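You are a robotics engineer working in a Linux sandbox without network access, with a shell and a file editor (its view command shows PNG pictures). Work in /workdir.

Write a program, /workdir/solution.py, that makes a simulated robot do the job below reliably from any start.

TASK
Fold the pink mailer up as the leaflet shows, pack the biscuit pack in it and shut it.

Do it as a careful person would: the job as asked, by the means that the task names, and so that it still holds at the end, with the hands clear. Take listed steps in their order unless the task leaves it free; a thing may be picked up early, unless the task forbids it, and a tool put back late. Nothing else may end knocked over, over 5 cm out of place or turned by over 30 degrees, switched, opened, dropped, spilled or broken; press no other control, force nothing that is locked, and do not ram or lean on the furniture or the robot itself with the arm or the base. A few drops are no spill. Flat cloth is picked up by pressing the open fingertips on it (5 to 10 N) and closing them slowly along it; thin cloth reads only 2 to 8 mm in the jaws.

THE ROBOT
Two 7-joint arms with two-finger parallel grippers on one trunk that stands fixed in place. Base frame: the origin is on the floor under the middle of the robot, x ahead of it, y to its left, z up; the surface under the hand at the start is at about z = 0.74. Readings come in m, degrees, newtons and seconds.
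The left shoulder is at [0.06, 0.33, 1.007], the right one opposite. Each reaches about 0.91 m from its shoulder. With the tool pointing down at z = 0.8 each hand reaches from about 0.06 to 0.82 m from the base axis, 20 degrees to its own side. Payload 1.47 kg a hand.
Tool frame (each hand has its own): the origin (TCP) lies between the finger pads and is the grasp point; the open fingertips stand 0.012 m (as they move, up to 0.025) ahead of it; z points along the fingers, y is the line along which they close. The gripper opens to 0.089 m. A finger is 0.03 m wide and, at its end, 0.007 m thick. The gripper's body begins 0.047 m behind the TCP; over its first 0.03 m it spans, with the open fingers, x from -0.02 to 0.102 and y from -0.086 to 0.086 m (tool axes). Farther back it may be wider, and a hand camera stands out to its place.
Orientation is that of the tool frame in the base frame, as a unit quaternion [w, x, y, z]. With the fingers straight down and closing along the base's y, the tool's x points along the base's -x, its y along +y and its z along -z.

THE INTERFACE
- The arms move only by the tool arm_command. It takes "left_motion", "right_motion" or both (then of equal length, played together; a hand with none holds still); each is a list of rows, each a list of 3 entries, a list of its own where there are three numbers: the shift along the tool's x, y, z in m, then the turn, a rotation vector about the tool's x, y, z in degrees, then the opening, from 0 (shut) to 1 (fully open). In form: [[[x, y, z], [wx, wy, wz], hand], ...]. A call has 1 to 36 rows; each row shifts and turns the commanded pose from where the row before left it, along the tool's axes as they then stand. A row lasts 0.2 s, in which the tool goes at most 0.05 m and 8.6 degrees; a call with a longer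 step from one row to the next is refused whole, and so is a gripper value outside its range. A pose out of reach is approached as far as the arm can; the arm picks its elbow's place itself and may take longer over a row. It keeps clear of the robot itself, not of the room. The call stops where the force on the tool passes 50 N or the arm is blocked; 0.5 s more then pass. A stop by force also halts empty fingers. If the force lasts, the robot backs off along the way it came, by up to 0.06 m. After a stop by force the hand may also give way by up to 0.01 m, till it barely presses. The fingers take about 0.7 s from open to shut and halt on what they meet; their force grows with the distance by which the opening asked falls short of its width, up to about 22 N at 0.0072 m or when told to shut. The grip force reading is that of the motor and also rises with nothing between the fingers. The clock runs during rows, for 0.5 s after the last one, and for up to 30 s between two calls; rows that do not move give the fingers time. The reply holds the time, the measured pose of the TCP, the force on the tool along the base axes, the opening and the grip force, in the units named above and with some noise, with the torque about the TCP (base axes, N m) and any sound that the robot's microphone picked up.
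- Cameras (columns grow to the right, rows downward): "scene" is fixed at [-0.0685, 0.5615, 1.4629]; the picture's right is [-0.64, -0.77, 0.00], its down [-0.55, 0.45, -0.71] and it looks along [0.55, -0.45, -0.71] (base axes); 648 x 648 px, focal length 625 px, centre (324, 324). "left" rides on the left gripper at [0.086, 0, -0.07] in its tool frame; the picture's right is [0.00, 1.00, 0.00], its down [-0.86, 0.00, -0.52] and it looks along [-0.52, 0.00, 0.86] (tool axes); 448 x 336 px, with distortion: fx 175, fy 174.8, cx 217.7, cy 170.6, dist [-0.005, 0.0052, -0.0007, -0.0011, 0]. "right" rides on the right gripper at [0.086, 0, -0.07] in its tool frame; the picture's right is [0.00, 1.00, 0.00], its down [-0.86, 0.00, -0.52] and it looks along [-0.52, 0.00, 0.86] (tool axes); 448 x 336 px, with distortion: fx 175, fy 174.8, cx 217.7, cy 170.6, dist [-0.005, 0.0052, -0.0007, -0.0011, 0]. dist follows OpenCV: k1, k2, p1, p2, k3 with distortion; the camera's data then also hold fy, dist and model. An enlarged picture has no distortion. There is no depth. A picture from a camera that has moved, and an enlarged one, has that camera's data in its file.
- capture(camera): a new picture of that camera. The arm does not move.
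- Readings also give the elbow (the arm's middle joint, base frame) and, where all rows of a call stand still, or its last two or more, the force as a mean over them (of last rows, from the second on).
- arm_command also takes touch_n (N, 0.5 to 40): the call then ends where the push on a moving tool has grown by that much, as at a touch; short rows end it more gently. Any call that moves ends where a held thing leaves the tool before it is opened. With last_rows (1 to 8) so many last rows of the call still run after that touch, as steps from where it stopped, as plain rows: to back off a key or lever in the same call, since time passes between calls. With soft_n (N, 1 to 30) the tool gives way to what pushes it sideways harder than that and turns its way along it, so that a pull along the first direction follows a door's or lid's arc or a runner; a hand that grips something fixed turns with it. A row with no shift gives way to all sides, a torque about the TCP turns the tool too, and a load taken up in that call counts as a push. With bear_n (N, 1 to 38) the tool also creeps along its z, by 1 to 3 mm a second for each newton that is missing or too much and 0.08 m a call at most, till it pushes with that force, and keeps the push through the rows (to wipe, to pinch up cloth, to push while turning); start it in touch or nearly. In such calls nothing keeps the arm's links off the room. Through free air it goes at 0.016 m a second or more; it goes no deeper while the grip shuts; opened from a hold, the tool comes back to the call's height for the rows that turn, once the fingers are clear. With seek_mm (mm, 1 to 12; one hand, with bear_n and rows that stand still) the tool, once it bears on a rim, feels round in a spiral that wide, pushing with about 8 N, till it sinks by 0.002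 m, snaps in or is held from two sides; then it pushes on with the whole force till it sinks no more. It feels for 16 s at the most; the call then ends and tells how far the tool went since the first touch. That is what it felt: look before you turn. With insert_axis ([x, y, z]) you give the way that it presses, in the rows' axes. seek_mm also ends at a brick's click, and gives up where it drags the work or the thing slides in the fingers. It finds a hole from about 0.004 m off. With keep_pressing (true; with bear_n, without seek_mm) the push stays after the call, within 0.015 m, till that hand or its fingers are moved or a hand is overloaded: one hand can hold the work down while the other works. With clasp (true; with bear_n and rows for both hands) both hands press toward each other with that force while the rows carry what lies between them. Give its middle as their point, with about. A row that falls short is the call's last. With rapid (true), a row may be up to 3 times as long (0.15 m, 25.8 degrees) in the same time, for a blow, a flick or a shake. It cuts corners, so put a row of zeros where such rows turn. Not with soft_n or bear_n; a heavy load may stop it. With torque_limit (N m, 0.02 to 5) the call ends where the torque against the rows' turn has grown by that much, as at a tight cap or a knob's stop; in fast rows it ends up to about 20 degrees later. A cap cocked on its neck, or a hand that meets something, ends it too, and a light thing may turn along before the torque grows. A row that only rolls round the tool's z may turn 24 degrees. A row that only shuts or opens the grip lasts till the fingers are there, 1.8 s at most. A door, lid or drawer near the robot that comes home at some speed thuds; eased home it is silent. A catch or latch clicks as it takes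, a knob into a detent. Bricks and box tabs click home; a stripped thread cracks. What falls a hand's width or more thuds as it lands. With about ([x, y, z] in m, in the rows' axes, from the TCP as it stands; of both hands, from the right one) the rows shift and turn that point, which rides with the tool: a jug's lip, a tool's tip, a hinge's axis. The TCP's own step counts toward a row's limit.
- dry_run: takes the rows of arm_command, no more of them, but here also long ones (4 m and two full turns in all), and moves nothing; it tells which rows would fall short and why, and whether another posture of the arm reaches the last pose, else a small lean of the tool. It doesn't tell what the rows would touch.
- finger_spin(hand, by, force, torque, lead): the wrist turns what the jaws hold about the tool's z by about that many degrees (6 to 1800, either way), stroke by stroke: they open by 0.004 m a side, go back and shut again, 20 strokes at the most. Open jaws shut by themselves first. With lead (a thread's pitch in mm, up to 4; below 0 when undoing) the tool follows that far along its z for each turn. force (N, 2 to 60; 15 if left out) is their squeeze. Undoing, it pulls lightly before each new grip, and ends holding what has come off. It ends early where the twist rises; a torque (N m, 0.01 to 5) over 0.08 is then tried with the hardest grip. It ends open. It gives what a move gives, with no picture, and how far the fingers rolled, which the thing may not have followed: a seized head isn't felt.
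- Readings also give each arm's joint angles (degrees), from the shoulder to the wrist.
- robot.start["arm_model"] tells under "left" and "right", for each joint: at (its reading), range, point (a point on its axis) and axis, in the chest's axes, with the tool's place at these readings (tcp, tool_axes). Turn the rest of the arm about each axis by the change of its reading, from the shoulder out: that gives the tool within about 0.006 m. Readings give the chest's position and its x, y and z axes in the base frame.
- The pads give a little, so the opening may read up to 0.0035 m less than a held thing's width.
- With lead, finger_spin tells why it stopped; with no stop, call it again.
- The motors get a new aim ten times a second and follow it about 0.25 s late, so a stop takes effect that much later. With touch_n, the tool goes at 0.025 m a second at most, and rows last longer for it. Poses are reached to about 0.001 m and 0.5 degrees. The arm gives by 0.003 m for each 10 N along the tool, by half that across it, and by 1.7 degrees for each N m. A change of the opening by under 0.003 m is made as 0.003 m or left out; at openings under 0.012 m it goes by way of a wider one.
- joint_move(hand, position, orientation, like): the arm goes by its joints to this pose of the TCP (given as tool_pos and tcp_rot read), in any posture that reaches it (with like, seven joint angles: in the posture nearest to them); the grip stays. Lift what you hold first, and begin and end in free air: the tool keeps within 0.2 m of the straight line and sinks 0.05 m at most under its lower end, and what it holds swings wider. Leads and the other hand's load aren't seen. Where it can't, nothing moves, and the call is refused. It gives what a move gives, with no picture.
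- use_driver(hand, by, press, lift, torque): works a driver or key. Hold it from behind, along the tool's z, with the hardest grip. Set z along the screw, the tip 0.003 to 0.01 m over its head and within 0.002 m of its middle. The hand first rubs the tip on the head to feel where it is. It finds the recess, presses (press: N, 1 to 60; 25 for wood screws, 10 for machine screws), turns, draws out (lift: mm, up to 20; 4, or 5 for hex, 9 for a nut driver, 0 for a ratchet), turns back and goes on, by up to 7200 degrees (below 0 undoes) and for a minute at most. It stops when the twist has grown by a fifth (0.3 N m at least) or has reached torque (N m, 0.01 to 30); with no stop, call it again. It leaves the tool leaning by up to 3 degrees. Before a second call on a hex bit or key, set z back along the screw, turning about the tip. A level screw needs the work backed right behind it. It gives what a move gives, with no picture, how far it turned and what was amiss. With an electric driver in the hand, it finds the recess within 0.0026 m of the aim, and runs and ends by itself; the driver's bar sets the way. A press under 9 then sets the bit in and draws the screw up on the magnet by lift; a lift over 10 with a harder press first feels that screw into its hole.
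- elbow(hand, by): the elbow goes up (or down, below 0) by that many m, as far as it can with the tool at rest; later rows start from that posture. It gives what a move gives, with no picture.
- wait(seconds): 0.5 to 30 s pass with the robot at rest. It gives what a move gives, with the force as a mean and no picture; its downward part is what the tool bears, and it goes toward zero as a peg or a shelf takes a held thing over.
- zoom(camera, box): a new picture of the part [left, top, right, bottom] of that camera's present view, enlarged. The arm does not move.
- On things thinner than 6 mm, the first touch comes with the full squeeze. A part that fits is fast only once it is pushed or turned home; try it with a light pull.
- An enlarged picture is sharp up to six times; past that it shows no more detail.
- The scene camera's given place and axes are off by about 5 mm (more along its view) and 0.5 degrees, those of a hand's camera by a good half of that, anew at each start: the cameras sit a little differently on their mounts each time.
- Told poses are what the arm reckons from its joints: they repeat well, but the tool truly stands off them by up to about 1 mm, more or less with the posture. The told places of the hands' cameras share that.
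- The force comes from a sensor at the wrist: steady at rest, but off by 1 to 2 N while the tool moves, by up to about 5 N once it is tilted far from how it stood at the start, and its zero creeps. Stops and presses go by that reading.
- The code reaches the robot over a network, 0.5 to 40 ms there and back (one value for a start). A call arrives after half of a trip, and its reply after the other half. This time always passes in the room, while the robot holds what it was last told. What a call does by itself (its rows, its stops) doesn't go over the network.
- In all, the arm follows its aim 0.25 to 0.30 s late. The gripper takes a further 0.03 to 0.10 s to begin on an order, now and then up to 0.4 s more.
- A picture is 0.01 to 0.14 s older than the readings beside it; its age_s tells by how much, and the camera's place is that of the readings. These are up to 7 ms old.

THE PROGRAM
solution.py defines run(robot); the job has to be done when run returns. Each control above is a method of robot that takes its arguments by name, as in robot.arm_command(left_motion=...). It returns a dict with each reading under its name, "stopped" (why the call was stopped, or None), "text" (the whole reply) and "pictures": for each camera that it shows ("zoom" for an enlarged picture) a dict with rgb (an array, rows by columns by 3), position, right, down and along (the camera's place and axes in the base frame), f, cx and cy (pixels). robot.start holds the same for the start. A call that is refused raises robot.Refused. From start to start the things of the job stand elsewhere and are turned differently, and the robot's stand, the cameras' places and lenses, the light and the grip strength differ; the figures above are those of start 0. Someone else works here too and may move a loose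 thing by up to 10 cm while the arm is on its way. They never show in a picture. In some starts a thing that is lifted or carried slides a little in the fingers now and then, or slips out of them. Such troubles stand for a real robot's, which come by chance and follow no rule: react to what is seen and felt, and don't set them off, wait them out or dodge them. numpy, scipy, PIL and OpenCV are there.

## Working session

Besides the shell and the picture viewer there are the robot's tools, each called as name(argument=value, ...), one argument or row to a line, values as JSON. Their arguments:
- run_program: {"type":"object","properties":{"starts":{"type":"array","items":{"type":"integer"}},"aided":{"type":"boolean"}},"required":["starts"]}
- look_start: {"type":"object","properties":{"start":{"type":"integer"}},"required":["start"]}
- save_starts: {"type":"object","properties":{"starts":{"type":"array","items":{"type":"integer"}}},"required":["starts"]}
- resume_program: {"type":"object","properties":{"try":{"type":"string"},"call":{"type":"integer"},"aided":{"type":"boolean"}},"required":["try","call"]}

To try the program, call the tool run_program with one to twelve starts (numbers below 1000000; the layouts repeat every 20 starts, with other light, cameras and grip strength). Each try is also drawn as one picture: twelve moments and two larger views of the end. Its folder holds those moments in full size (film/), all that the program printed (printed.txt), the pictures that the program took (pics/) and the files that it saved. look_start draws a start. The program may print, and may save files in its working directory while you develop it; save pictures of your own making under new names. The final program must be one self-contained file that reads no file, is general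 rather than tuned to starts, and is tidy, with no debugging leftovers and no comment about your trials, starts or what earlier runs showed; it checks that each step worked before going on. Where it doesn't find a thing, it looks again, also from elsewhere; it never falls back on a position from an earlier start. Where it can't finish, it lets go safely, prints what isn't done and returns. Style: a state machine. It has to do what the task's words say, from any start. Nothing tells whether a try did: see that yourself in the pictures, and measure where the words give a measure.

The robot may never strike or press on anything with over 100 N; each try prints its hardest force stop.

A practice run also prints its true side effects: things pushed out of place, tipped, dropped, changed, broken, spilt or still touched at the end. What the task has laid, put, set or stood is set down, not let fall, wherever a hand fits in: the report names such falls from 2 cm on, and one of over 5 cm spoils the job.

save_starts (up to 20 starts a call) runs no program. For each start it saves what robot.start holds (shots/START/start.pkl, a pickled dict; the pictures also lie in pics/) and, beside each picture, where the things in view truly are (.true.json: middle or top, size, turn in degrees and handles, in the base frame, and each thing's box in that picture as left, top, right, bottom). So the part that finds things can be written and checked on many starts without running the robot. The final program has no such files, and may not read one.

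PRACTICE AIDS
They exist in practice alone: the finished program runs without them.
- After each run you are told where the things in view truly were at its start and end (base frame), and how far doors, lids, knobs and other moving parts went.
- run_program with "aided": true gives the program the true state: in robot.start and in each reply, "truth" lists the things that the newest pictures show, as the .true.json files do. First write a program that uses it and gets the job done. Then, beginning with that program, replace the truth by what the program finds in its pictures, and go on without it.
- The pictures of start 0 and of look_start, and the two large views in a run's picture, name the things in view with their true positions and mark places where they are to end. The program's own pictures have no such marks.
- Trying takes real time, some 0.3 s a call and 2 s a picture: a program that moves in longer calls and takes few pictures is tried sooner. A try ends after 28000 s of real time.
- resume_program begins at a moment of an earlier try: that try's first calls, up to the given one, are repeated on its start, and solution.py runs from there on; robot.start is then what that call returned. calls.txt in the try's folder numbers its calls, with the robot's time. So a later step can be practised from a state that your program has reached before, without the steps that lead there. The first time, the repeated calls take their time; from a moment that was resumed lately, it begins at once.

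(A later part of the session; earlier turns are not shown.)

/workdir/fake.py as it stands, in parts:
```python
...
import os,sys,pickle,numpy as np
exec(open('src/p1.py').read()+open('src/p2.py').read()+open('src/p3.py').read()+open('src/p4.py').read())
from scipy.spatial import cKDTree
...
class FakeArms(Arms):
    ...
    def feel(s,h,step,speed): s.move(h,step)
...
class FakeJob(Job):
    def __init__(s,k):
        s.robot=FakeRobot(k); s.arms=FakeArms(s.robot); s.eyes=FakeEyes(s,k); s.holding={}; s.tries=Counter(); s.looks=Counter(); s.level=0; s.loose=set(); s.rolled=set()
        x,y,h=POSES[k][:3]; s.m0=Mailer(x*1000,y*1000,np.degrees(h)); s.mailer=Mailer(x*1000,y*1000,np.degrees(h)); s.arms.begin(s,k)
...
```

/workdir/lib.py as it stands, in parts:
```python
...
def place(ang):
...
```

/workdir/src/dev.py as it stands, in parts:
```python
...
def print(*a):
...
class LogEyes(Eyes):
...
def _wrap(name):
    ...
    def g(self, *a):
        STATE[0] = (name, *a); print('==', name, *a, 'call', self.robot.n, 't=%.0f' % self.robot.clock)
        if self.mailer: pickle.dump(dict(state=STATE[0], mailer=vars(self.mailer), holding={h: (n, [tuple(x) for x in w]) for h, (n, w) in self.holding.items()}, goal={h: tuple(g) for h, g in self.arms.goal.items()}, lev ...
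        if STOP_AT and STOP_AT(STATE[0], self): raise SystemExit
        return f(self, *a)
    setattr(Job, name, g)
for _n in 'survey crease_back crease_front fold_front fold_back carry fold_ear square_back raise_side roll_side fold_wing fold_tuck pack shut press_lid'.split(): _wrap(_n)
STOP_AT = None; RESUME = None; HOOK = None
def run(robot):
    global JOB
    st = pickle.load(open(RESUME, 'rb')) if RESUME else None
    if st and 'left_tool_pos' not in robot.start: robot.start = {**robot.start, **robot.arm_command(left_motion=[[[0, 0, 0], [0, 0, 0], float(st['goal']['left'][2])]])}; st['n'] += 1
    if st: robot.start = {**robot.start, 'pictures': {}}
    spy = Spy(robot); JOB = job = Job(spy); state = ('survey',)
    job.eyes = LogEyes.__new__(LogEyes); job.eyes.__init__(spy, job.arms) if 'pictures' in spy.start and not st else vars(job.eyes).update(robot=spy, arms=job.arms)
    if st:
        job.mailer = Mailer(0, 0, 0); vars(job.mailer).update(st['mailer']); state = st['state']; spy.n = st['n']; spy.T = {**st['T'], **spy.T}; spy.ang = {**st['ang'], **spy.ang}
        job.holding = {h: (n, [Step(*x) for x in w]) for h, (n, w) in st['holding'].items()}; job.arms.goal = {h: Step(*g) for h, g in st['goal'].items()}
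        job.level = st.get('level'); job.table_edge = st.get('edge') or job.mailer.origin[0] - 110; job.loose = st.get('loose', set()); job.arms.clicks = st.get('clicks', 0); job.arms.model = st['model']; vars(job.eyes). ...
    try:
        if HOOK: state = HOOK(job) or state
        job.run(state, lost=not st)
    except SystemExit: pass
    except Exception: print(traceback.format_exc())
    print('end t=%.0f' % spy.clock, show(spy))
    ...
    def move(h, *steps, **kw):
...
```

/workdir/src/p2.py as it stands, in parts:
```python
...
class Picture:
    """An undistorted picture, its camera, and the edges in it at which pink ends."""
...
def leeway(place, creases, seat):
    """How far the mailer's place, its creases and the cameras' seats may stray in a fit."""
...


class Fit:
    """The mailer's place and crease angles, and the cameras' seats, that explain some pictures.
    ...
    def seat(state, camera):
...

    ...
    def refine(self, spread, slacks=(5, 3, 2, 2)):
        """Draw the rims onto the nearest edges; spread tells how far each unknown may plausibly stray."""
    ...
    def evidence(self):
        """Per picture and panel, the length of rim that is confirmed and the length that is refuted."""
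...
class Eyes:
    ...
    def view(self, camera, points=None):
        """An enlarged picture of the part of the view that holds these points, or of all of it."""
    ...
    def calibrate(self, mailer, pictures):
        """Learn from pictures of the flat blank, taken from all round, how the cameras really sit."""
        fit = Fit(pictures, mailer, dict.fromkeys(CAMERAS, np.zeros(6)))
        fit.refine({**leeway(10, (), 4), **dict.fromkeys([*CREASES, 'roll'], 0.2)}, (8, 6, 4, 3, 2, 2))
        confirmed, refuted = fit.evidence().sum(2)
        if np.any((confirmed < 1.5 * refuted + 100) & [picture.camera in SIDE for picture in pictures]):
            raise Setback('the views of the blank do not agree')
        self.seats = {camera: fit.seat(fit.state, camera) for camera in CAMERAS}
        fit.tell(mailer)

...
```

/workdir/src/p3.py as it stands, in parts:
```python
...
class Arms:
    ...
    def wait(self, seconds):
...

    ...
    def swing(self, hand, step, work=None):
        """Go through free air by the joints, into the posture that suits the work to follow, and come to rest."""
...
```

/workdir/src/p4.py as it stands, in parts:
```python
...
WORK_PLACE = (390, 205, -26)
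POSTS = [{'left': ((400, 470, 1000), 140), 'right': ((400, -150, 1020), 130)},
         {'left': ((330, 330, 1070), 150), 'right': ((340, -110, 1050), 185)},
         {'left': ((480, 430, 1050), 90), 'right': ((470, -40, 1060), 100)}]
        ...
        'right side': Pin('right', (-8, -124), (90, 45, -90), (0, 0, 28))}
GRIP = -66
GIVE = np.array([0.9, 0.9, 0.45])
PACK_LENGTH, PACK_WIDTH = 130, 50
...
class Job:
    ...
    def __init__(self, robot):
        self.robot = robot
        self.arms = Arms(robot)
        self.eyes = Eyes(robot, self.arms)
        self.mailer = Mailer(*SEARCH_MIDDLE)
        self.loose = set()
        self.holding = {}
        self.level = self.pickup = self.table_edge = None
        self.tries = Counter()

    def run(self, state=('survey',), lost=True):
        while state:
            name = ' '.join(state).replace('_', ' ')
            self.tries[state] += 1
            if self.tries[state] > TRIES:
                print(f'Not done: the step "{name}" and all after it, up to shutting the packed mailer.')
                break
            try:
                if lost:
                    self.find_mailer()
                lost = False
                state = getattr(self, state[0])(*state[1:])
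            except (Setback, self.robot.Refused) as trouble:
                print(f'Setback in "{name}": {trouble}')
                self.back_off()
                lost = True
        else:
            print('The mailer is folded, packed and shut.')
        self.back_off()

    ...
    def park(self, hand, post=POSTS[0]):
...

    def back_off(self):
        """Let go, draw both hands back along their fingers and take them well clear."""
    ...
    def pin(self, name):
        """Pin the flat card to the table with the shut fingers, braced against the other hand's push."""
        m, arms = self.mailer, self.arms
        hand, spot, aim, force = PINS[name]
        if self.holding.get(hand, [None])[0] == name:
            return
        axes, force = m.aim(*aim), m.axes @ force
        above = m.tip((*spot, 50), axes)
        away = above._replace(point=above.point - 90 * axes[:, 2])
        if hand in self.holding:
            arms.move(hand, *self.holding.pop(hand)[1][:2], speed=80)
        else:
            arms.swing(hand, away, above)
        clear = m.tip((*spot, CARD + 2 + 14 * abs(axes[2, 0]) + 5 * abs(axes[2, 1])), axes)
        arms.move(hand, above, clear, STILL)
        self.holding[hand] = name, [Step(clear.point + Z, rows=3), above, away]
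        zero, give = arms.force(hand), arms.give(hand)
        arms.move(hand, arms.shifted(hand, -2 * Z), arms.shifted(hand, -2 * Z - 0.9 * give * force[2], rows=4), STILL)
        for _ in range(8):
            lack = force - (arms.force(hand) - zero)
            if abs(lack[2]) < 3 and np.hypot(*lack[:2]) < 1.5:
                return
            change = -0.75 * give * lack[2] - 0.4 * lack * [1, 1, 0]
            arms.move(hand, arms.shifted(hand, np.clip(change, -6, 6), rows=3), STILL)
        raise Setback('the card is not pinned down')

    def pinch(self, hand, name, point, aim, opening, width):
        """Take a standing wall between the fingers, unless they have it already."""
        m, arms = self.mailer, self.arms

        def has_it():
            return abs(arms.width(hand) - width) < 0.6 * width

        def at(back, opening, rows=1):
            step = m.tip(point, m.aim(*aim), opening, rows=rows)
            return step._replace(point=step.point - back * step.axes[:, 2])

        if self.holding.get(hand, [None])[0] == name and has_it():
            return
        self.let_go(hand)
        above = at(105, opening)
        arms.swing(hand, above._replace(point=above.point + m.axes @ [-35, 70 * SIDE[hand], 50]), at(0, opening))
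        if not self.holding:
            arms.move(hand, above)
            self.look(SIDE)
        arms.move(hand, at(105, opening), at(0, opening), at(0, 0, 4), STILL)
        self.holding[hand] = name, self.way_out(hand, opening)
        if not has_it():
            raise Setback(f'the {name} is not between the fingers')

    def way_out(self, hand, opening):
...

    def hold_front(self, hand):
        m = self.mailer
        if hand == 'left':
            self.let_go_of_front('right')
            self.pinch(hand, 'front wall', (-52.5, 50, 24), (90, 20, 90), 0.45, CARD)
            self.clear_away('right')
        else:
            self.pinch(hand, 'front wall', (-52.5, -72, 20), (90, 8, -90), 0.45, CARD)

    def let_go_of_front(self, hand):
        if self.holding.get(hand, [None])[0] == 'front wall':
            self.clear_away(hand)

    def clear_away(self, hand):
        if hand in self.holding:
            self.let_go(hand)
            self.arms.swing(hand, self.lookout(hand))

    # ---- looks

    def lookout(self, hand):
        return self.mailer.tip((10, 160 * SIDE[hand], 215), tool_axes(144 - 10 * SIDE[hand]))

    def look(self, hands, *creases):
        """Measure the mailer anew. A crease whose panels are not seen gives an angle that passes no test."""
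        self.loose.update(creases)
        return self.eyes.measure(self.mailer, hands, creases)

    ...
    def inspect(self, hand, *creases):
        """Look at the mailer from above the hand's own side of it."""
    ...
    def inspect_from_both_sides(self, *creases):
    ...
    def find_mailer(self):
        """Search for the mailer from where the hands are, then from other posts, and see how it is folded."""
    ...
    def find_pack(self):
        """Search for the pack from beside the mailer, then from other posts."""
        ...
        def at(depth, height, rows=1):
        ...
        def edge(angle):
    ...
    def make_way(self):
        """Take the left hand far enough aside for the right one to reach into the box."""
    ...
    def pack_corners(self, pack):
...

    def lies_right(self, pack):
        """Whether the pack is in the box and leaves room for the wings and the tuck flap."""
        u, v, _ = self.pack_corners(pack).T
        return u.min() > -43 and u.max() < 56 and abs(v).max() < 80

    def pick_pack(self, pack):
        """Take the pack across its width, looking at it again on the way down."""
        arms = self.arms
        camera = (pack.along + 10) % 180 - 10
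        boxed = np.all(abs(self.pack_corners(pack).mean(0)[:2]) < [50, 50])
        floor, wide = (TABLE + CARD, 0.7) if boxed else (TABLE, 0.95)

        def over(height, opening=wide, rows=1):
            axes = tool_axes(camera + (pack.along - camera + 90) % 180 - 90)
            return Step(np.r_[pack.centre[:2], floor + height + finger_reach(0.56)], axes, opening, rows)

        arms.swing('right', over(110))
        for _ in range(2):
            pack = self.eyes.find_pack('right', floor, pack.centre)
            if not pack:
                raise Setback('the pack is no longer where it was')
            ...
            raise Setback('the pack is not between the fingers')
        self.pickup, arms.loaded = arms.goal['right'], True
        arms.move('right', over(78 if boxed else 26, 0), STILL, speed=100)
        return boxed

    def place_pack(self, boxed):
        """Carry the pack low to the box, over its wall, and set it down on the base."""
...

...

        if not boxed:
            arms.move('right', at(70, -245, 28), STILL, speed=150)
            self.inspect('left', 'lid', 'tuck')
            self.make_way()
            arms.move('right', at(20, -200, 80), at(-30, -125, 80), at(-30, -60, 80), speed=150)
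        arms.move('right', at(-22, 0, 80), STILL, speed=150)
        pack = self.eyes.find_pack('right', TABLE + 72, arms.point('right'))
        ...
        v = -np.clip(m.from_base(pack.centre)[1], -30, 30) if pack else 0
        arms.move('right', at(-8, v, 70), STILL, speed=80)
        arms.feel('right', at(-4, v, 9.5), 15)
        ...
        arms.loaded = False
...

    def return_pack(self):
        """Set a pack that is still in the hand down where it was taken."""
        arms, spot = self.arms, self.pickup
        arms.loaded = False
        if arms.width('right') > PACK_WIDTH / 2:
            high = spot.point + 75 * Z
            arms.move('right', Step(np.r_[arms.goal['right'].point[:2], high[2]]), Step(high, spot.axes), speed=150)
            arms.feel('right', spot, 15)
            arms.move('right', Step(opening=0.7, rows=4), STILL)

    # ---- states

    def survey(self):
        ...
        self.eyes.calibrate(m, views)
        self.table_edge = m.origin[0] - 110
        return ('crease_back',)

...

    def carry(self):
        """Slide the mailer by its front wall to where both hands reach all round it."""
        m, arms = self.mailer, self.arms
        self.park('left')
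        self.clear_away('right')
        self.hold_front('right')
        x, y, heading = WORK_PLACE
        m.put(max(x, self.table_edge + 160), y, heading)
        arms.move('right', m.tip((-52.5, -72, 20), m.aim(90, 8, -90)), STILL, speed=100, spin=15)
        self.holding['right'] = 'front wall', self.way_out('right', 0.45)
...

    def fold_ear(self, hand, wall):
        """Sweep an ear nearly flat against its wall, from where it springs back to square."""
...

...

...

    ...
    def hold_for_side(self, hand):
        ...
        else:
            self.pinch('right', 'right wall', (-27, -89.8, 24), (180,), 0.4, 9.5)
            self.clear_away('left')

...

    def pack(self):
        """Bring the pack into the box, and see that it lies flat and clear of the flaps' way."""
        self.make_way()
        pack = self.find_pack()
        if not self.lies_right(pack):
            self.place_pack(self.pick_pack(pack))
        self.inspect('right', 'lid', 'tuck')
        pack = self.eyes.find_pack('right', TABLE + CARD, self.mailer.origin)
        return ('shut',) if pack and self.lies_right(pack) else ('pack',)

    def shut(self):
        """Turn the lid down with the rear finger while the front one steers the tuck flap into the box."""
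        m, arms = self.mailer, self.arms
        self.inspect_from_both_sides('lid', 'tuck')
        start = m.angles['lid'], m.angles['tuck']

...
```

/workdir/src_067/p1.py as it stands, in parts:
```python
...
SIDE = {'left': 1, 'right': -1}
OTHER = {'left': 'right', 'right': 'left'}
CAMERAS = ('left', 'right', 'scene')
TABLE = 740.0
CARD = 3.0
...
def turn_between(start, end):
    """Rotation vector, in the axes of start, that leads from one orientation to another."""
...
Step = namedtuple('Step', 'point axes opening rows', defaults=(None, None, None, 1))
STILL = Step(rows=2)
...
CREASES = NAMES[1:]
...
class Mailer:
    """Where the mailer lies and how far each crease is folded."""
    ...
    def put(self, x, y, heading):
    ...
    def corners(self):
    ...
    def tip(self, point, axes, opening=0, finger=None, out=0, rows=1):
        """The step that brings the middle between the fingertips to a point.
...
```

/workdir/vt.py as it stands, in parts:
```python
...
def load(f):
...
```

```bash
cd /workdir; for d in runs/070*; do echo "# $d"; grep -v -e '^ look' -e heard -e '== fold_' -e '== r' -e '== c' $d/log.txt | cut -c1-130 | head -50; done
```

```text
# runs/070_start161
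 search True 3 406 167 26 e[-1.5 2.  0.6] 2332/127 
== survey call 3 t=0
 calib 406 167 26 e[-0.1 0.5 0.2] 2332/127 
!! inject mailer moved
 BAD look 31 406 167 26 e[77.8 34.7 12.2] 48/1057 F=-0+1 B=-0+0
Setback in "crease back": the mailer is not as it was expected
 search True 41 405 167 26 e[1.7 2.9 0.2] 1395/325 B=-0+1 F=-0-0
!! inject mailer moved before carry
 BAD look 125 406 168 28 e[ 2.9 -75.6 -7.8] 289/1456 
Setback in "carry": the mailer is not as it was expected
 search True 133 406 168 28 e[-1.4 -1.2 0.3] 1358/568 B=89-0 F=86+1 L=1+1
== square_back call 204 t=389
== pack call 299 t=616
 pack 303 right [246.3 -297.4] 123 0.67 true [547. -172. 750.] 123 e[-2.1 1.1] 0
!! inject pack moved
 pack 306 right None true [547. -172. 750.] 123
Setback in "pack": the pack is no longer where it was
 search False 314 455 205 -26 e[-0.2 -0.7 -0.1] 542/272 B=90+1 F=90+0 LO=90+2 LW=94+1 L=-26-1 RO=90+0 RW=93-0 T=55+2
 search True 321 455 205 -26 e[1.6 -2. -0.1] 1149/472 B=90+1 F=90-0 LO=90-3 LW=94+0 L=-26-0 RO=90+1 RW=93+1 T=55+1
== pack call 331 t=700
 pack 336 right [247.4 -298.4] 124 0.67 true [547. -172. 750.] 123 e[-1.4 -0.2] 1
 pack 339 right [248.6 -297.7] 124 0.81 true [547. -172. 750.] 123 e[-0.1 -0.2] 1
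 pack 341 right [247.4 -297.9] 124 0.79 true [547. -172. 750.] 123 e[-1.2 0.2] 1
!! inject pack slips
Setback in "pack": slip
 search False 363 455 205 -26 e[-0.4 -1.  0.1] 566/236 B=90+0 F=90+1 LO=90+1 LW=94+0 L=-26-1 RO=90+2 RW=93-0 T=55+2
 search True 370 455 205 -26 e[1.7 -1.9 -0.2] 1205/413 B=90+0 F=90-1 LO=90-3 LW=94+0 L=-26+1 RO=90+1 RW=93+2 T=55-1
== pack call 380 t=812
 pack 385 right [ 70.1 -245.1] 64 0.83 true [410. -47. 750.] 64 e[-0.4 0.2] 0
 pack 388 right [ 69.7 -245.7] 64 0.82 true [410. -47. 750.] 64 e[-1. -0.1] 0
 pack 390 right [ 70.4 -244.7] 64 0.78 true [410. -47. 750.] 64 e[0.1 0.5] 0
 pack 403 right [-23.  -2.4] 65 0.64 true [435. 213. 822.] 64 e[-2.4 -0.8] 1
!! inject pack does not go in
Setback in "pack": no go
 STOP 408 stopped in row 8 (right hand): the force on the tool changed by as much as was asked; the commanded pose now l
 search True 415 434 14 -19 e[0.9 -0.9 -0.1] 929/343 B=90+1 F=90-1 LO=90-0 LW=94-1 L=-25-1 RO=90-3 RW=75+0 T=52+1
== pack call 425 t=912
 pack 430 right [16.6 -5.5] 82 0.70 true [434. -12. 780.] 71 e[14.1 14.9] 11
 pack 432 right [14.6 -7.6] 82 0.68 true [434. -12. 780.] 71 e[11.8 13.6] 11
== shut call 432 t=917
 STOP 441 stopped in row 3 (right hand): the arm was blocked (forearm on something outside); the commanded pose is now t
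Setback in "shut": stopped in row 3 (right hand): the arm was blocked (forearm on something outside); the commanded pose is now th
 search True 449 432 15 -19 e[1.5 -0.6 0.2] 1172/273 B=91+5 F=90-1 LO=90+3 LW=94-35 L=3-7 RO=90-0 RW=78-2 T=55+3
== shut call 459 t=978
 STOP 470 stopped in row 3 (right hand): the arm was blocked; the commanded pose is now the measured one
Setback in "shut": stopped in row 3 (right hand): the arm was blocked; the commanded pose is now the measured one
 search True 478 432 15 -19 e[1.3 -0.9 0.1] 1179/276 B=91+1 F=90-1 LO=90-1 LW=94-3 L=3-0 RO=90-4 RW=78+0 T=55+1
== shut call 488 t=1040
 STOP 499 stopped in row 3 (right hand): the arm was blocked (forearm on something outside); the commanded pose is now t
Setback in "shut": stopped in row 3 (right hand): the arm was blocked (forearm on something outside); the commanded pose is now th
# runs/070_start163
 search True 3 411 172 -6 e[-0.4 -2.7 0.1] 2269/276 
== survey call 3 t=0
Setback in "survey": the views of the blank do not agree
 search True 27 411 172 -6 e[-1.7 -1.8 0.2] 1783/265 
== survey call 27 t=34
Setback in "survey": the views of the blank do not agree
 search True 51 411 172 -6 e[-1.5 -1.8 0.1] 1791/272 
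== survey call 51 t=60
Setback in "survey": the views of the blank do not agree
 search True 75 411 172 -6 e[-1.4 -1.8 0.2] 1770/286 
== survey call 75 t=86
 calib 411 172 -6 e[0.2 -0.5 -0.2] 1770/286 
!! inject mailer moved
 BAD look 102 411 172 -6 e[47.5 70.1 11.8] 127/946 F=-0-1 B=-0+0
Setback in "crease back": the mailer is not as it was expected
 search True 112 410 172 -6 e[-0.7 -0.8 -0.1] 1771/281 B=-0-0 F=-0+0
!! inject mailer moved before carry
 BAD look 198 409 172 -5 e[44.4 -60.2 -8. ] 116/1940 
Setback in "carry": the mailer is not as it was expected
 search True 206 409 172 -5 e[-0.6 -1.  0. ] 1560/354 B=89-0 F=85+1 L=1+1
== square_back call 277 t=466
== pack call 374 t=689
 pack 378 right None true [588. -84. 750.] 129
 pack 379 scene [242.3 -195.5] 128 0.88 true [588. -84. 750.] 129 e[-3.  0.2] -1
!! inject pack moved
 pack 382 right None true [588. -84. 750.] 129
Setback in "pack": the pack is no longer where it was
 search True 390 460 204 -27 e[1.8 -1.3 -0.4] 995/209 B=89-1 F=90+3 LO=90+2 LW=92+3 L=-25+2 RO=90+2 RW=93+0 T=55-1
== pack call 400 t=741
 pack 405 right None true [588. -84. 750.] 129
 pack 406 scene [243.3 -197.5] 128 0.87 true [588. -84. 750.] 129 e[-3.  0.3] -1
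 pack 409 right [245.4 -197.6] 128 0.81 true [588. -84. 750.] 129 e[-1.1 -0.8] -1
 pack 411 right [244.7 -197.1] 128 0.78 true [588. -84. 750.] 129 e[-1.6 -0.1] -1
!! inject pack slips
Setback in "pack": slip
 search True 433 460 204 -27 e[1.3 -0.9 -0.4] 1021/187 B=89-2 F=90+2 LO=90+2 LW=92+4 L=-25+3 RO=90+2 RW=93+1 T=55-2
== pack call 443 t=824
 pack 448 right [ 69. -246.2] 61 0.82 true [409. -46. 750.] 61 e[-1.6 -0.8] 0
 pack 451 right [ 69.2 -245.4] 61 0.81 true [409. -46. 750.] 61 e[-1.1 -0.2] 0
 pack 453 right [ 69. -244.7] 61 0.78 true [409. -46. 750.] 61 e[-0.9 0.5] 0
 pack 466 right [-23.1 -1.1] 63 0.65 true [440. 215. 822.] 62 e[-1.2 -0.6] 1
!! inject pack does not go in
Setback in "pack": no go
 STOP 471 stopped in row 9 (right hand): the force on the tool changed by as much as was asked; the commanded pose now l
 search True 478 434 15 -21 e[1.3 -1.2 -0.6] 1159/344 B=89+1 F=90-1 LO=90-0 LW=92+1 L=-24-1 RO=90-3 RW=74+0 T=52+0
== pack call 488 t=921
 pack 493 right [15.3 -8.5] 80 0.70 true [432. -12. 780.] 69 e[13.3 12.2] 11
 pack 495 right [13.6 -9.5] 80 0.68 true [432. -12. 780.] 69 e[11.5 10.7] 11
== shut call 495 t=926
 STOP 504 stopped in row 3 (right hand): the arm was blocked (forearm on something outside); the commanded pose is now t
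```

```bash
cd /workdir; sed -i 's/fs\[:40\]/fs[:60]/' t3.py; OMP_NUM_THREADS=1 python t3.py '069*' '070*'; sed -n '/inject mailer moved$/,/inject mailer moved b/p' runs/070_start163/log.txt | cut -c1-130
```

```text
069_start156 v008 1056/ 43 1202/ 61 2074/131 1145/143 1201/ 87
069_start161 v008 1079/ 50 1196/ 70 1207/428 1217/ 69 1219/ 76
070_start161 v008 1074/ 58 1192/ 69 1199/424 1222/ 61 1220/ 76
070_start163 v008 1036/ 69 1165/ 99 2351/ 86  774/509 1205/ 84
070_start163 v032 1029/ 86 1167/ 98 2361/ 87  698/590 1201/ 99
070_start163 v056 1042/ 84 1165/ 99 2377/ 80  788/492 1197/104
070_start163 v080 1025/ 94 1164/105 2369/ 83 1010/266 1177/123
!! inject mailer moved
 BAD look 102 411 172 -6 e[47.5 70.1 11.8] 127/946 F=-0-1 B=-0+0
Setback in "crease back": the mailer is not as it was expected
 search True 112 410 172 -6 e[-0.7 -0.8 -0.1] 1771/281 B=-0-0 F=-0+0
 look 118 410 172 -6 e[-0.3 -0.6 -0.1] 2280/182 B=-0-0 F=-0-0
== crease_back call 122 t=157
 look 134 410 172 -6 e[-0. -0.7 -0.3] 1130/390 F=-0+0 B=0-1
 look 149 409 173 -6 e[-0.3 -0.9 -0.5] 1234/424 F=1-0 B=19-0
== crease_front call 149 t=200
 look 151 409 173 -6 e[-0.3 -1.1 -0.5] 1193/447 F=1+0 B=19+0
 look 164 409 173 -6 e[-1.1 -1.1 -0.4] 1273/472 F=19+0 B=19+0
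== fold_front call 164 t=223
 look 171 410 172 -5 e[-0.6 -0.4 -0.5] 1743/497 F=85+1 B=19+0
== fold_back call 171 t=242
 look 188 409 173 -5 e[-0.3 0.3 -0. ] 1546/419 F=85+1 B=89-0 L=1+1
== carry call 188 t=287
!! inject mailer moved before carry
```

```bash
cd /workdir; cat > t5.py <<'E'
import pickle,glob,sys,numpy as np
exec(open('src/p1.py').read()+open('src/p2.py').read())
np.set_printoptions(precision=1,suppress=True,linewidth=200)
def groups(pat):
  for run in sorted(glob.glob('runs/'+pat)):
    fs=sorted(glob.glob(run+'/v*.pkl'))[:60]; D=[pickle.load(open(f,'rb')) for f in fs]
    ok=[(f,x) for f,x in zip(fs,D) if x['state']==('survey',)]
    i=0
    while i+5<=len(ok):
        g=ok[i:i+5]
        if [x['cam'] for f,x in g]!=['right','right','scene','left','left']: i+=1; continue
        yield run[5:]+' '+g[0][0][-8:-4],[x for f,x in g]; i+=5
if __name__=='__main__':
  for pat in ('070_start163','067_start156','060_start124'):
   for name,g in groups(pat):
    o,h,a=g[0]['belief']; m=Mailer(o[0],o[1],h)
    pics=[Picture(x['cam'],x['pic']) for x in g]
    for sl in ((8, 6, 4, 3, 2, 2),(14,12,10,8, 6, 4, 3, 2, 2)):
        fit = Fit(pics, m, dict.fromkeys(CAMERAS, np.zeros(6)))
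        fit.refine({**leeway(10, (), 4), **dict.fromkeys([*CREASES, 'roll'], 0.2)}, sl)
        c,r=fit.evidence().sum(2); print(name,' '.join('%4.0f/%3.0f'%p for p in zip(c,r)),fit.seat(fit.state,'left'))
E
OMP_NUM_THREADS=1 python t5.py
```

```text
070_start163 v008 1036/ 69 1165/ 99 2351/ 86  774/509 1205/ 84 [ 2.3 -0.9  3.4  0.  -0.4  0.4]
070_start163 v008 1036/ 76 1160/104 2344/ 95  774/509 1191/ 99 [ 2.5 -0.7  3.5  0.1 -0.4  0.3]
070_start163 v032 1029/ 86 1167/ 98 2361/ 87  698/590 1201/ 99 [ 3.  -1.4  3.5 -0.1 -0.4  0.4]
070_start163 v032 1029/ 86 1161/103 2361/ 87  698/590 1201/ 99 [ 3.  -1.3  3.5 -0.  -0.4  0.4]
070_start163 v056 1042/ 84 1165/ 99 2377/ 80  788/492 1197/104 [ 2.3 -0.7  3.5  0.  -0.4  0.4]
070_start163 v056 1042/ 84 1165/ 99 2377/ 80  782/498 1197/104 [ 2.3 -0.7  3.5  0.  -0.4  0.4]
070_start163 v080 1025/ 94 1164/105 2369/ 83 1010/266 1177/123 [ 1.6  0.1  3.8  0.1 -0.3  0.4]
070_start163 v080 1032/ 87 1164/105 2369/ 83 1010/266 1177/123 [ 1.6  0.1  3.8  0.1 -0.3  0.4]
067_start156 v008 1065/ 43 1196/ 68 2056/142  820/452 1206/ 79 [ 3.2 -2.9  1.7 -0.2  0.3  0.2]
067_start156 v008 1065/ 43 1196/ 68 2056/142  820/452 1206/ 79 [ 3.2 -2.9  1.7 -0.2  0.3  0.2]
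067_start156 v024 1060/ 47 1179/ 71 2039/167  696/596 1216/ 75 [ 3.5 -3.4  1.5 -0.2  0.2  0.3]
067_start156 v024 1060/ 47 1179/ 71 2039/167  700/592 1216/ 75 [ 3.5 -3.4  1.5 -0.2  0.2  0.3]
067_start156 v040 1058/ 43 1187/ 72 2069/137  870/405 1215/ 75 [ 3.5 -2.6  1.9 -0.2  0.3  0.2]
067_start156 v040 1058/ 43 1187/ 72 2069/137  864/410 1215/ 75 [ 3.5 -2.6  1.9 -0.2  0.3  0.2]
067_start156 v056 1093/ 39 1190/ 68 2027/170  941/348 1209/ 84 [ 3.  -2.8  1.9 -0.1  0.3  0.3]
067_start156 v056 1093/ 39 1190/ 68 2027/170  941/348 1209/ 84 [ 3.  -2.8  1.9 -0.1  0.3  0.3]
060_start124 v008 1052/ 44 1193/ 44 2066/214  910/260 1194/ 54 [ 1.7 -0.3  2.4 -0.1  0.   0.1]
060_start124 v008 1052/ 44 1193/ 44 2066/214  910/260 1194/ 54 [ 1.7 -0.3  2.4 -0.1  0.   0.1]
```

```bash
cd /workdir; cat > h1.py <<'E'
def HOOK(job):
    m, arms = job.mailer, job.arms
    job.park('left'); job.park('right')
    hand, s = 'left', 1
    for rep in range(3):
        for point, aim in (((90, 50 * s, 215), (130 - 20 * s, 0, 0)),):
            st = m.tip(point, m.aim(*aim)); arms.swing(hand, st); ref = []
            for k in range(4):
                p = job.eyes.view(hand, m.corners()); p.q = np.array(arms.reading[hand + '_joint angles']); p.miss = arms.point(hand) - st.point
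                ref.append(p)
                arms.wait(0.5 + k)
            for p in ref:
                fit = Fit([p], m, job.eyes.seats); fit.refine(leeway(10, (), 0.01), (8, 6, 4, 3, 2, 2))
                print(rep, p.q, p.miss, p.place - ref[-1].place, 10 * turn_between(ref[-1].axes, p.axes), np.array([fit.state['x'] - m.origin[0], fit.state['y'] - m.origin[1], fit.state['heading'] - m.heading]))
        job.park(hand, POSTS[rep])
    raise SystemExit
E
./B 'RESUME="/workdir/runs/070_start163/s003.pkl"' "$(cat h1.py)"
```

```text
(no output)
```

resume_program(
  try="070_start163",
  call=3,
)

```text
start 163: the program ran to its end; ended at 60 s after 40 calls; force stops 0; side effects: none; picture: runs/071_start163/film.png
truly, at the start (base frame, m): pink mailer middle [0.411, 0.172, 0.741], turned -96.0 degrees; biscuit pack middle [0.588, -0.084, 0.75], turned 129.0 degrees; pink mailer inside top [0.415, 0.172, 0.743], turned -96.0 degrees; pink mailer right inner wall middle [0.393, -0.006, 0.741], turned to 0.0 degrees (shut 90.0, open 0.0); pink mailer right wall top middle [0.396, 0.023, 0.741], turned to 0.0 degrees (shut 90.0, open 0.0); pink mailer right back ear middle [0.477, 0.052, 0.741], turned to 0.0 degrees (shut 90.0, open 0.0); pink mailer right outer wall middle [0.399, 0.053, 0.741], turned to -0.0 degrees (shut 90.0, open 0.0); pink mailer right lid wing middle [0.557, 0.055, 0.741], turned to 0.0 degrees (shut 90.0, open 0.0); pink mailer right front ear middle [0.323, 0.068, 0.741], turned to -0.0 degrees (shut 90.0, open 0.0); pink mailer left wall top middle [0.426, 0.321, 0.741], turned to 0.0 degrees (shut 90.0, open 0.0); pink mailer left outer wall middle [0.423, 0.291, 0.741], turned to -0.0 degrees (shut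 90.0, open 0.0); pink mailer left inner wall middle [0.429, 0.35, 0.741], turned to 0.0 degrees (shut 90.0, open 0.0); pink mailer left front ear middle [0.345, 0.292, 0.741], turned to -0.0 degrees (shut 90.0, open 0.0); pink mailer back wall middle [0.49, 0.164, 0.741], turned to -0.0 degrees (shut 90.0, open 0.0); pink mailer left back ear middle [0.5, 0.276, 0.741], turned to 0.0 degrees (shut 90.0, open 0.0); pink mailer lid middle [0.567, 0.156, 0.741], turned to -0.0 degrees (shut 90.0, open 0.0)
truly, at the end (base frame, m): pink mailer middle [0.411, 0.172, 0.741], turned -96.0 degrees; biscuit pack middle [0.588, -0.084, 0.75], turned 129.0 degrees; pink mailer inside top [0.415, 0.172, 0.743], turned -96.0 degrees; pink mailer right inner wall middle [0.393, -0.006, 0.741], turned to 0.0 degrees (shut 90.0, open 0.0); pink mailer left inner wall middle [0.429, 0.35, 0.741], turned to 0.0 degrees (shut 90.0, open 0.0); pink mailer right wall top middle [0.396, 0.023, 0.741], turned to 0.0 degrees (shut 90.0, open 0.0); pink mailer left wall top middle [0.426, 0.321, 0.741], turned to 0.0 degrees (shut 90.0, open 0.0); pink mailer left outer wall middle [0.423, 0.291, 0.741], turned to -0.0 degrees (shut 90.0, open 0.0); pink mailer right outer wall middle [0.399, 0.053, 0.741], turned to -0.0 degrees (shut 90.0, open 0.0); pink mailer left back ear middle [0.5, 0.276, 0.741], turned to 0.0 degrees (shut 90.0, open 0.0); pink mailer right back ear middle [0.477, 0.052, 0.741], turned to 0.0 degrees (shut 90.0, open 0.0); pink mailer right front ear middle [0.323, 0.068, 0.741], turned to -0.0 degrees (shut 90.0, open 0.0); pink mailer left front ear middle [0.345, 0.292, 0.741], turned to -0.0 degrees (shut 90.0, open 0.0); pink mailer left lid wing middle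 [0.578, 0.257, 0.741], turned to 0.0 degrees (shut 90.0, open 0.0); pink mailer right lid wing middle [0.557, 0.055, 0.741], turned to 0.0 degrees (shut 90.0, open 0.0); pink mailer back wall middle [0.49, 0.164, 0.741], turned to -0.0 degrees (shut 90.0, open 0.0)
truly, parts that move: pink mailer right inner wall turns from 90 (shut) to 0 (open) degrees: 0 at the start, 0 to 0 on the way, 0 at the end; pink mailer right wall top turns from 90 (shut) to 0 (open) degrees: 0 at the start, 0 to 0 on the way, 0 at the end; pink mailer right back ear turns from 90 (shut) to 0 (open) degrees: 0 at the start, 0 to 0 on the way, 0 at the end; pink mailer right outer wall turns from 90 (shut) to 0 (open) degrees: -0 at the start, -0 to -0 on the way, -0 at the end; pink mailer right lid wing turns from 90 (shut) to 0 (open) degrees: 0 at the start, 0 to 0 on the way, 0 at the end; pink mailer right front ear turns from 90 (shut) to 0 (open) degrees: -0 at the start, -0 to -0 on the way, -0 at the end; pink mailer left wall top turns from 90 (shut) to 0 (open) degrees: 0 at the start, 0 to 0 on the way, 0 at the end; pink mailer left outer wall turns from 90 (shut) to 0 (open) degrees: -0 at the start, -0 to -0 on the way, -0 at the end
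```

```bash
cd /workdir; cat runs/071*/log.txt
```

```text
0 [13.8 -1.9  1.4 117.2 -0.2 64.8 119.6] [0.3 -0.5 0.1] [0.1 0. -0.1] [0. 0. -0.] [0.5 4. 0.2]
0 [13.8 -1.9  1.4 117.2 -0.2 64.8 119.6] [0.3 -0.5 0.1] [0. 0. 0.] [0. -0. 0.] [0.4 4. 0.2]
0 [13.8 -1.9  1.4 117.2 -0.2 64.8 119.6] [0.3 -0.5 0.1] [0. 0. 0.] [0. -0. 0.] [0.5 4. 0.2]
0 [13.8 -1.9  1.4 117.2 -0.2 64.8 119.6] [0.3 -0.5 0.1] [0. 0. 0.] [0. -0. 0.] [0.5 4. 0.1]
1 [13.4 -2.  1.7 117.3  0.  64.8 119.3] [0.2 0.1 -0.3] [0. -0.1 0. ] [0. -0.  0.1] [0.6 4. 0.1]
1 [13.4 -2.  1.7 117.3  0.  64.8 119.3] [0.2 0.2 -0.3] [0. 0. 0.] [-0. 0. 0.] [0.6 4. 0.2]
1 [13.4 -2.  1.7 117.3  0.  64.8 119.3] [0.2 0.2 -0.3] [0. 0. 0.] [0. -0. -0.] [0.6 4.1 0.2]
1 [13.4 -2.  1.7 117.3  0.  64.8 119.3] [0.2 0.2 -0.3] [0. 0. 0.] [-0. 0. 0.] [0.6 4. 0.2]
2 [11.5 -2.  3.5 117.4  0.3 64.6 119.3] [0.1 -0.2 -0.3] [-0.1 -0.1 -0.1] [-0.  0.  0.1] [0.5 3.8 0.1]
2 [11.5 -2.  3.5 117.3  0.3 64.7 119.3] [0.2 -0.1 -0.3] [0. 0. 0.] [-0.  0.1 0. ] [0.5 3.9 0.1]
2 [11.5 -2.  3.5 117.3  0.3 64.7 119.3] [0.1 -0.1 -0.3] [-0.1 0.  0. ] [-0. -0.  0.1] [0.4 3.8 0.2]
2 [11.5 -2.  3.5 117.3  0.3 64.7 119.3] [0.1 -0.1 -0.3] [0. 0. 0.] [-0. 0. 0.] [0.5 3.8 0.2]
end t=60 411 172 -6 t0 
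```

```bash
cd /workdir; cat > t6.py <<'E'
from t5 import *
for pat in ('070_start163','065_start123','067_start156','069_start156','067_start151'):
   for name,g in groups(pat):
    t=g[0]['T']['pink mailer']; m=Mailer(t['centre'][0]*1000,t['centre'][1]*1000,t['yaw']+90); o=[]
    for x in g[3:]:
        p=Picture(x['cam'],x['pic']); fit=Fit([p],m,dict.fromkeys(CAMERAS,np.zeros(6)))
        fit.refine({('left',k): 6 if k<3 else 1 for k in range(6)},(10,8,6,4,3,2,2))
        o+=[fit.seat(fit.state,'left')*[1,1,1,5,5,5],'%.0f/%.0f'%tuple(fit.evidence().sum((1,2))),np.round(x['reading']['left_joint angles'])[:3]]
    print(name,*o)
E
OMP_NUM_THREADS=1 python t6.py
```

```text
070_start163 v008 [-0.2  0.8  3.7  0.8 -0.7  1.4] 1169/111 [13. -2.  2.] [ 2.2  0.3  3.8  1.  -1.7  0.9] 1210/80 [ 17. -18.  -0.]
070_start163 v032 [-0.4  0.8  3.6  0.6 -0.6  1.4] 1167/119 [15. -2.  0.] [ 2.3  0.3  3.9  0.9 -1.8  0.8] 1209/92 [ 18. -18.  -2.]
070_start163 v056 [-0.1  0.9  3.8  0.7 -0.8  1.4] 1152/127 [12. -2.  3.] [ 2.3  0.4  3.9  0.9 -1.7  1. ] 1220/81 [ 17. -18.  -1.]
070_start163 v080 [-0.3  0.4  3.4  0.5 -0.3  1.4] 1158/121 [12. -2.  3.] [ 2.2  0.2  3.9  0.8 -1.6  0.9] 1232/69 [ 17. -18.  -0.]
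065_start123 v008 [-4.6  3.5  2.1  0.1  0.8  1.3] 1173/86 [11. -2.  4.] [-2.3  3.3  2.2  0.5  0.1  1. ] 1188/65 [ 16. -17.   0.]
067_start156 v008 [ 1.6 -0.   2.8 -0.2  1.8  2.8] 1202/76 [20. -2.  2.] [ 3.4 -1.2  2.2  0.6  1.   2.4] 1214/79 [ 28. -17.  -3.]
067_start156 v024 [ 1.4 -0.   3.3 -0.1  1.5  3. ] 1215/71 [19. -2.  3.] [ 3.5 -1.4  2.1  0.6  0.8  2.6] 1212/79 [ 27. -18.  -2.]
067_start156 v040 [ 2.  -0.1  3.  -0.4  1.8  3. ] 1192/81 [20. -2.  3.] [ 3.8 -1.   2.4  0.5  1.   2.3] 1215/75 [ 28. -18.  -3.]
067_start156 v056 [ 1.6 -0.1  3.3  0.2  1.3  3.2] 1199/89 [22. -2.  1.] [ 3.4 -1.2  2.2  0.6  0.9  2.7] 1220/72 [ 26. -17.  -1.]
069_start156 v008 [ 1.8 -0.8  2.6 -0.4  2.   2.7] 1214/69 [20. -2.  3.] [ 3.3 -1.1  2.2  0.7  1.1  2.4] 1208/78 [ 27. -17.  -2.]
067_start151 v008 [ 1.5 -0.6  2.7  0.4 -0.8  1.6] 1198/67 [ 23. -11.  -0.] [ 2.6 -1.4  1.5  1.1 -1.1  0.5] 1223/54 [ 30. -25.  -2.]
```

```bash
cd /workdir; cat > t6.py <<'E'
from t5 import *
for pat in ('070_start163','065_start123','067_start156','067_start155','060_start124','065_start140'):
   for name,g in groups(pat):
    o,h,a=g[0]['belief']; m=Mailer(o[0],o[1],h); t=g[0]['T']['pink mailer']
    pics=[Picture(x['cam'],x['pic']) for x in g]; out=[]
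    for sl in ((8, 6, 4, 3, 2, 2),(8,8,6,6,5,5)):
        fit = Fit(pics, m, dict.fromkeys(CAMERAS, np.zeros(6)))
        fit.refine({**leeway(10, (), 4), **dict.fromkeys([*CREASES, 'roll'], 0.2)}, sl)
        c,r=fit.evidence().sum(2); out+=[' '.join('%3.0f'%p for p in 100*c/(c+r)),np.array([fit.state['x']-t['centre'][0]*1000,fit.state['y']-t['centre'][1]*1000]),'|']
    print(name,*out)
E
OMP_NUM_THREADS=1 python t6.py
```

```text
070_start163 v008  94  92  96  60  93 [ 0.5 -0.6] |  90  91  96  83  91 [ 0.3 -0.2] |
070_start163 v032  92  92  96  54  92 [ 0.6 -0.7] |  89  92  96  78  89 [ 0.4 -0.3] |
070_start163 v056  93  92  97  62  92 [ 0.5 -0.5] |  92  92  97  83  91 [ 0.4 -0.1] |
070_start163 v080  92  92  97  79  91 [ 0.2 -0.5] |  91  92  97  88  93 [ 0.2 -0.1] |
065_start123 v008  94  93  99  94  95 [0.4 0.6] |  94  93  99  93  95 [0.4 0.7] |
067_start156 v008  96  95  94  64  94 [ 0.3 -0.1] |  94  95  94  93  92 [0.1 0. ] |
067_start156 v024  96  94  92  54  94 [ 0.5 -0.3] |  93  94  92  83  91 [ 0.2 -0. ] |
067_start156 v040  96  94  94  68  94 [ 0.2 -0.1] |  95  94  94  93  93 [ 0.1 -0. ] |
067_start156 v056  97  95  92  73  94 [ 0.4 -0. ] |  95  95  92  92  93 [0.3 0. ] |
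067_start155 v008  96  94  77  82  92 [0.9 0.5] |  94  94  77  87  91 [0.9 0.4] |
060_start124 v008  96  96  91  78  96 [ 0.6 -0.2] |  97  96  90  92  95 [ 0.5 -0. ] |
065_start140 v008  95  94  87  88  90 [0.1 0.4] |  95  94  88  88  91 [0.1 0.6] |
```

```bash
cd /workdir; python - <<'E'
p='src/p2.py'; t=open(p).read()
t=t.replace("0.2)}, (8, 6, 4, 3, 2, 2))","0.2)}, (8, 8, 6, 6, 5, 5))").replace("(confirmed < 1.5 * refuted + 100)","(confirmed < refuted + 100)")
open(p,'w').write(t)
p='src/p4.py'; t=open(p).read()
def rep(a,b):
    global t
    assert t.count(a)==1,(t.count(a),a); t=t.replace(a,b)
def between(a,b,new):
    global t
    i=t.index(a); j=t.index(b,i); t=t[:i]+new+t[j:]
rep("GRIP = -66\n","""Hold = namedtuple('Hold', 'point aim opening width')
FRONT_HOLDS = {'left': Hold((-52.5, 50, 24), (90, 20, 90), 0.35, CARD),
               'right': Hold((-52.5, -72, 20), (90, 8, -90), 0.45, CARD)}
SIDE_HOLD = Hold((-27, -89.8, 24), (180,), 0.4, 9.5)
GRIP = -66
""")
rep("""        self.level = self.pickup = self.table_edge = None
""","""        self.level = self.work_place = None
        self.carried = False
        self.route = []
""")
rep("""                    self.find_mailer()
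                lost = False
""","""                    self.find_mailer()
                    self.fetch_mailer()
                lost = False
""")
between("    def pinch(self, hand, name,","        def has_it():",'''    def pinch(self, hand, name, hold):
        """Take a standing wall between the fingers, unless they have it already."""
        m, arms = self.mailer, self.arms
        point, aim, opening, width = hold

''')
between("    def hold_front(self, hand):","    def clear_away(self, hand):",'''    def hold_front(self, hand):
        """Hold the front wall with one hand; the left one takes the box over from the right one."""
        if hand == 'left' and self.held('right') == 'front wall':
            self.clear_away('right')
        self.pinch(hand, 'front wall', FRONT_HOLDS[hand])
        if hand == 'left':
            self.clear_away('right')

    def held(self, hand):
        return self.holding.get(hand, [None])[0]

''')
rep("if self.holding.get(hand, [None])[0] == name:","if self.held(hand) == name:")
rep("if self.holding.get(hand, [None])[0] == name and has_it():","if self.held(hand) == name and has_it():")
rep("self.pinch('right', 'right wall', (-27, -89.8, 24), (180,), 0.4, 9.5)","self.pinch('right', 'right wall', SIDE_HOLD)")
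rep('''    # ---- looks
''','''    def slide_mailer(self, hand):
        """Slide the mailer by its front wall to where both hands reach all round it."""
        m, hold = self.mailer, FRONT_HOLDS[hand]
        self.hold_front(hand)
        m.put(*self.work_place)
        self.arms.move(hand, m.tip(hold.point, m.aim(*hold.aim)), STILL, speed=100, spin=15)
        self.holding[hand] = 'front wall', self.way_out(hand, hold.opening)
        m.angles['front'] = 90
        self.inspect(OTHER[hand], 'back', 'lid')

    def stray(self):
        """How far the mailer is off the work place."""
        off = np.subtract([*self.mailer.origin[:2], self.mailer.heading], self.work_place)
        return np.linalg.norm(off * [1, 1, 3])

    def fetch_mailer(self):
        """Bring the open box back if it has been moved away from the work place."""
        if self.carried and self.stray() > 35 and self.mailer.angles['lid'] < 30:
            self.slide_mailer('left')
            self.back_off()

    # ---- looks
''')
rep("""        self.table_edge = m.origin[0] - 110
""","""        x, y, heading = WORK_PLACE
        self.work_place = max(x, m.origin[0] + 50), y, heading
""")
between("    def carry(self):","    def fold_ear(",'''    def carry(self):
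        """Bring the mailer to the work place, which is also well away from the table's edge."""
        self.park('left')
        self.clear_away('right')
        self.slide_mailer('right')
        self.carried = self.stray() < 20
        return ('fold_ear', 'left', 'back') if self.carried else ('carry',)

''')
between("    def lies_right(self, pack):","    def pick_pack(",'''    def lies_right(self, pack):
        """Whether the pack lies in the middle of the box and leaves room for the wings and the tuck flap."""
        u, v, _ = self.pack_corners(pack).T
        return u.min() > -42 and u.max() < 35 and abs(v).max() < 79

    def move_pack(self, *steps, speed=150):
        self.route += steps
        self.arms.move('right', *steps, STILL, speed=speed)

''')
rep("""        self.pickup, arms.loaded = arms.goal['right'], True
        arms.move('right', over(78 if boxed else 26, 0), STILL, speed=100)
""","""        self.route, arms.loaded = [arms.goal['right']], True
        self.move_pack(over(78 if boxed else 26, 0), speed=100)
""")
rep("arms.move('right', at(70, -245, 28), STILL, speed=150)","self.move_pack(at(70, -245, 28))")
rep("arms.move('right', at(20, -200, 80), at(-30, -125, 80), at(-30, -60, 80), speed=150)","self.move_pack(at(20, -200, 80), at(-30, -125, 80), at(-30, -60, 80))")
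rep("arms.move('right', at(-22, 0, 80), STILL, speed=150)","self.move_pack(at(-22, 0, 80))")
rep("arms.move('right', at(-8, v, 70), STILL, speed=80)","self.move_pack(at(-8, v, 70), speed=80)")
between("    def return_pack(self):","    # ---- states",'''    def return_pack(self):
        """Take a pack that is still in the hand back the way it came, and set it down."""
        arms = self.arms
        arms.loaded = False
        if arms.width('right') > PACK_WIDTH / 2:
            reached = np.argmin([np.linalg.norm(step.point - arms.point('right')) for step in self.route])
            arms.move('right', *self.route[reached:0:-1], speed=100)
            arms.feel('right', self.route[0], 15)
            arms.move('right', Step(opening=0.7, rows=4), STILL)

''')
between("    def pack(self):","    def shut(self):",'''    def pack(self):
        """Bring the pack into the box."""
        self.make_way()
        self.place_pack(self.pick_pack(self.find_pack()))
        return ('check_pack',)

    def check_pack(self):
        """See that the pack lies flat where it was set down."""
        self.inspect_from_both_sides('lid', 'tuck')
        packs = [self.eyes.find_pack(hand, TABLE + CARD, self.mailer.origin) for hand in SIDE]
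        packs = [pack for pack in packs if pack]
        return ('shut',) if packs and all(map(self.lies_right, packs)) else ('pack',)

''')
open(p,'w').write(t)
p='src/dev.py'; t=open(p).read()
t=t.replace("edge=self.table_edge,","work=self.work_place, carried=self.carried,").replace("job.table_edge = st.get('edge') or job.mailer.origin[0] - 110;","job.work_place = st.get('work'); job.carried = st.get('carried');").replace("fold_tuck pack shut","fold_tuck pack check_pack shut")
open(p,'w').write(t)
t=open('fake.py').read()
t=t.replace("s.loose=set(); s.rolled","s.loose=set(); s.carried=False; s.route=[]; s.rolled")
open('fake.py','w').write(t)
E
grep -n "let_go_of_front\|pickup\|table_edge" src/*.py; sed -n '/def hold_front/,/def clear_away/p' src/p4.py
```

```text
    def hold_front(self, hand):
        """Hold the front wall with one hand; the left one takes the box over from the right one."""
        if hand == 'left' and self.held('right') == 'front wall':
            self.clear_away('right')
        self.pinch(hand, 'front wall', FRONT_HOLDS[hand])
        if hand == 'left':
            self.clear_away('right')

    def held(self, hand):
        return self.holding.get(hand, [None])[0]

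    def clear_away(self, hand):
```

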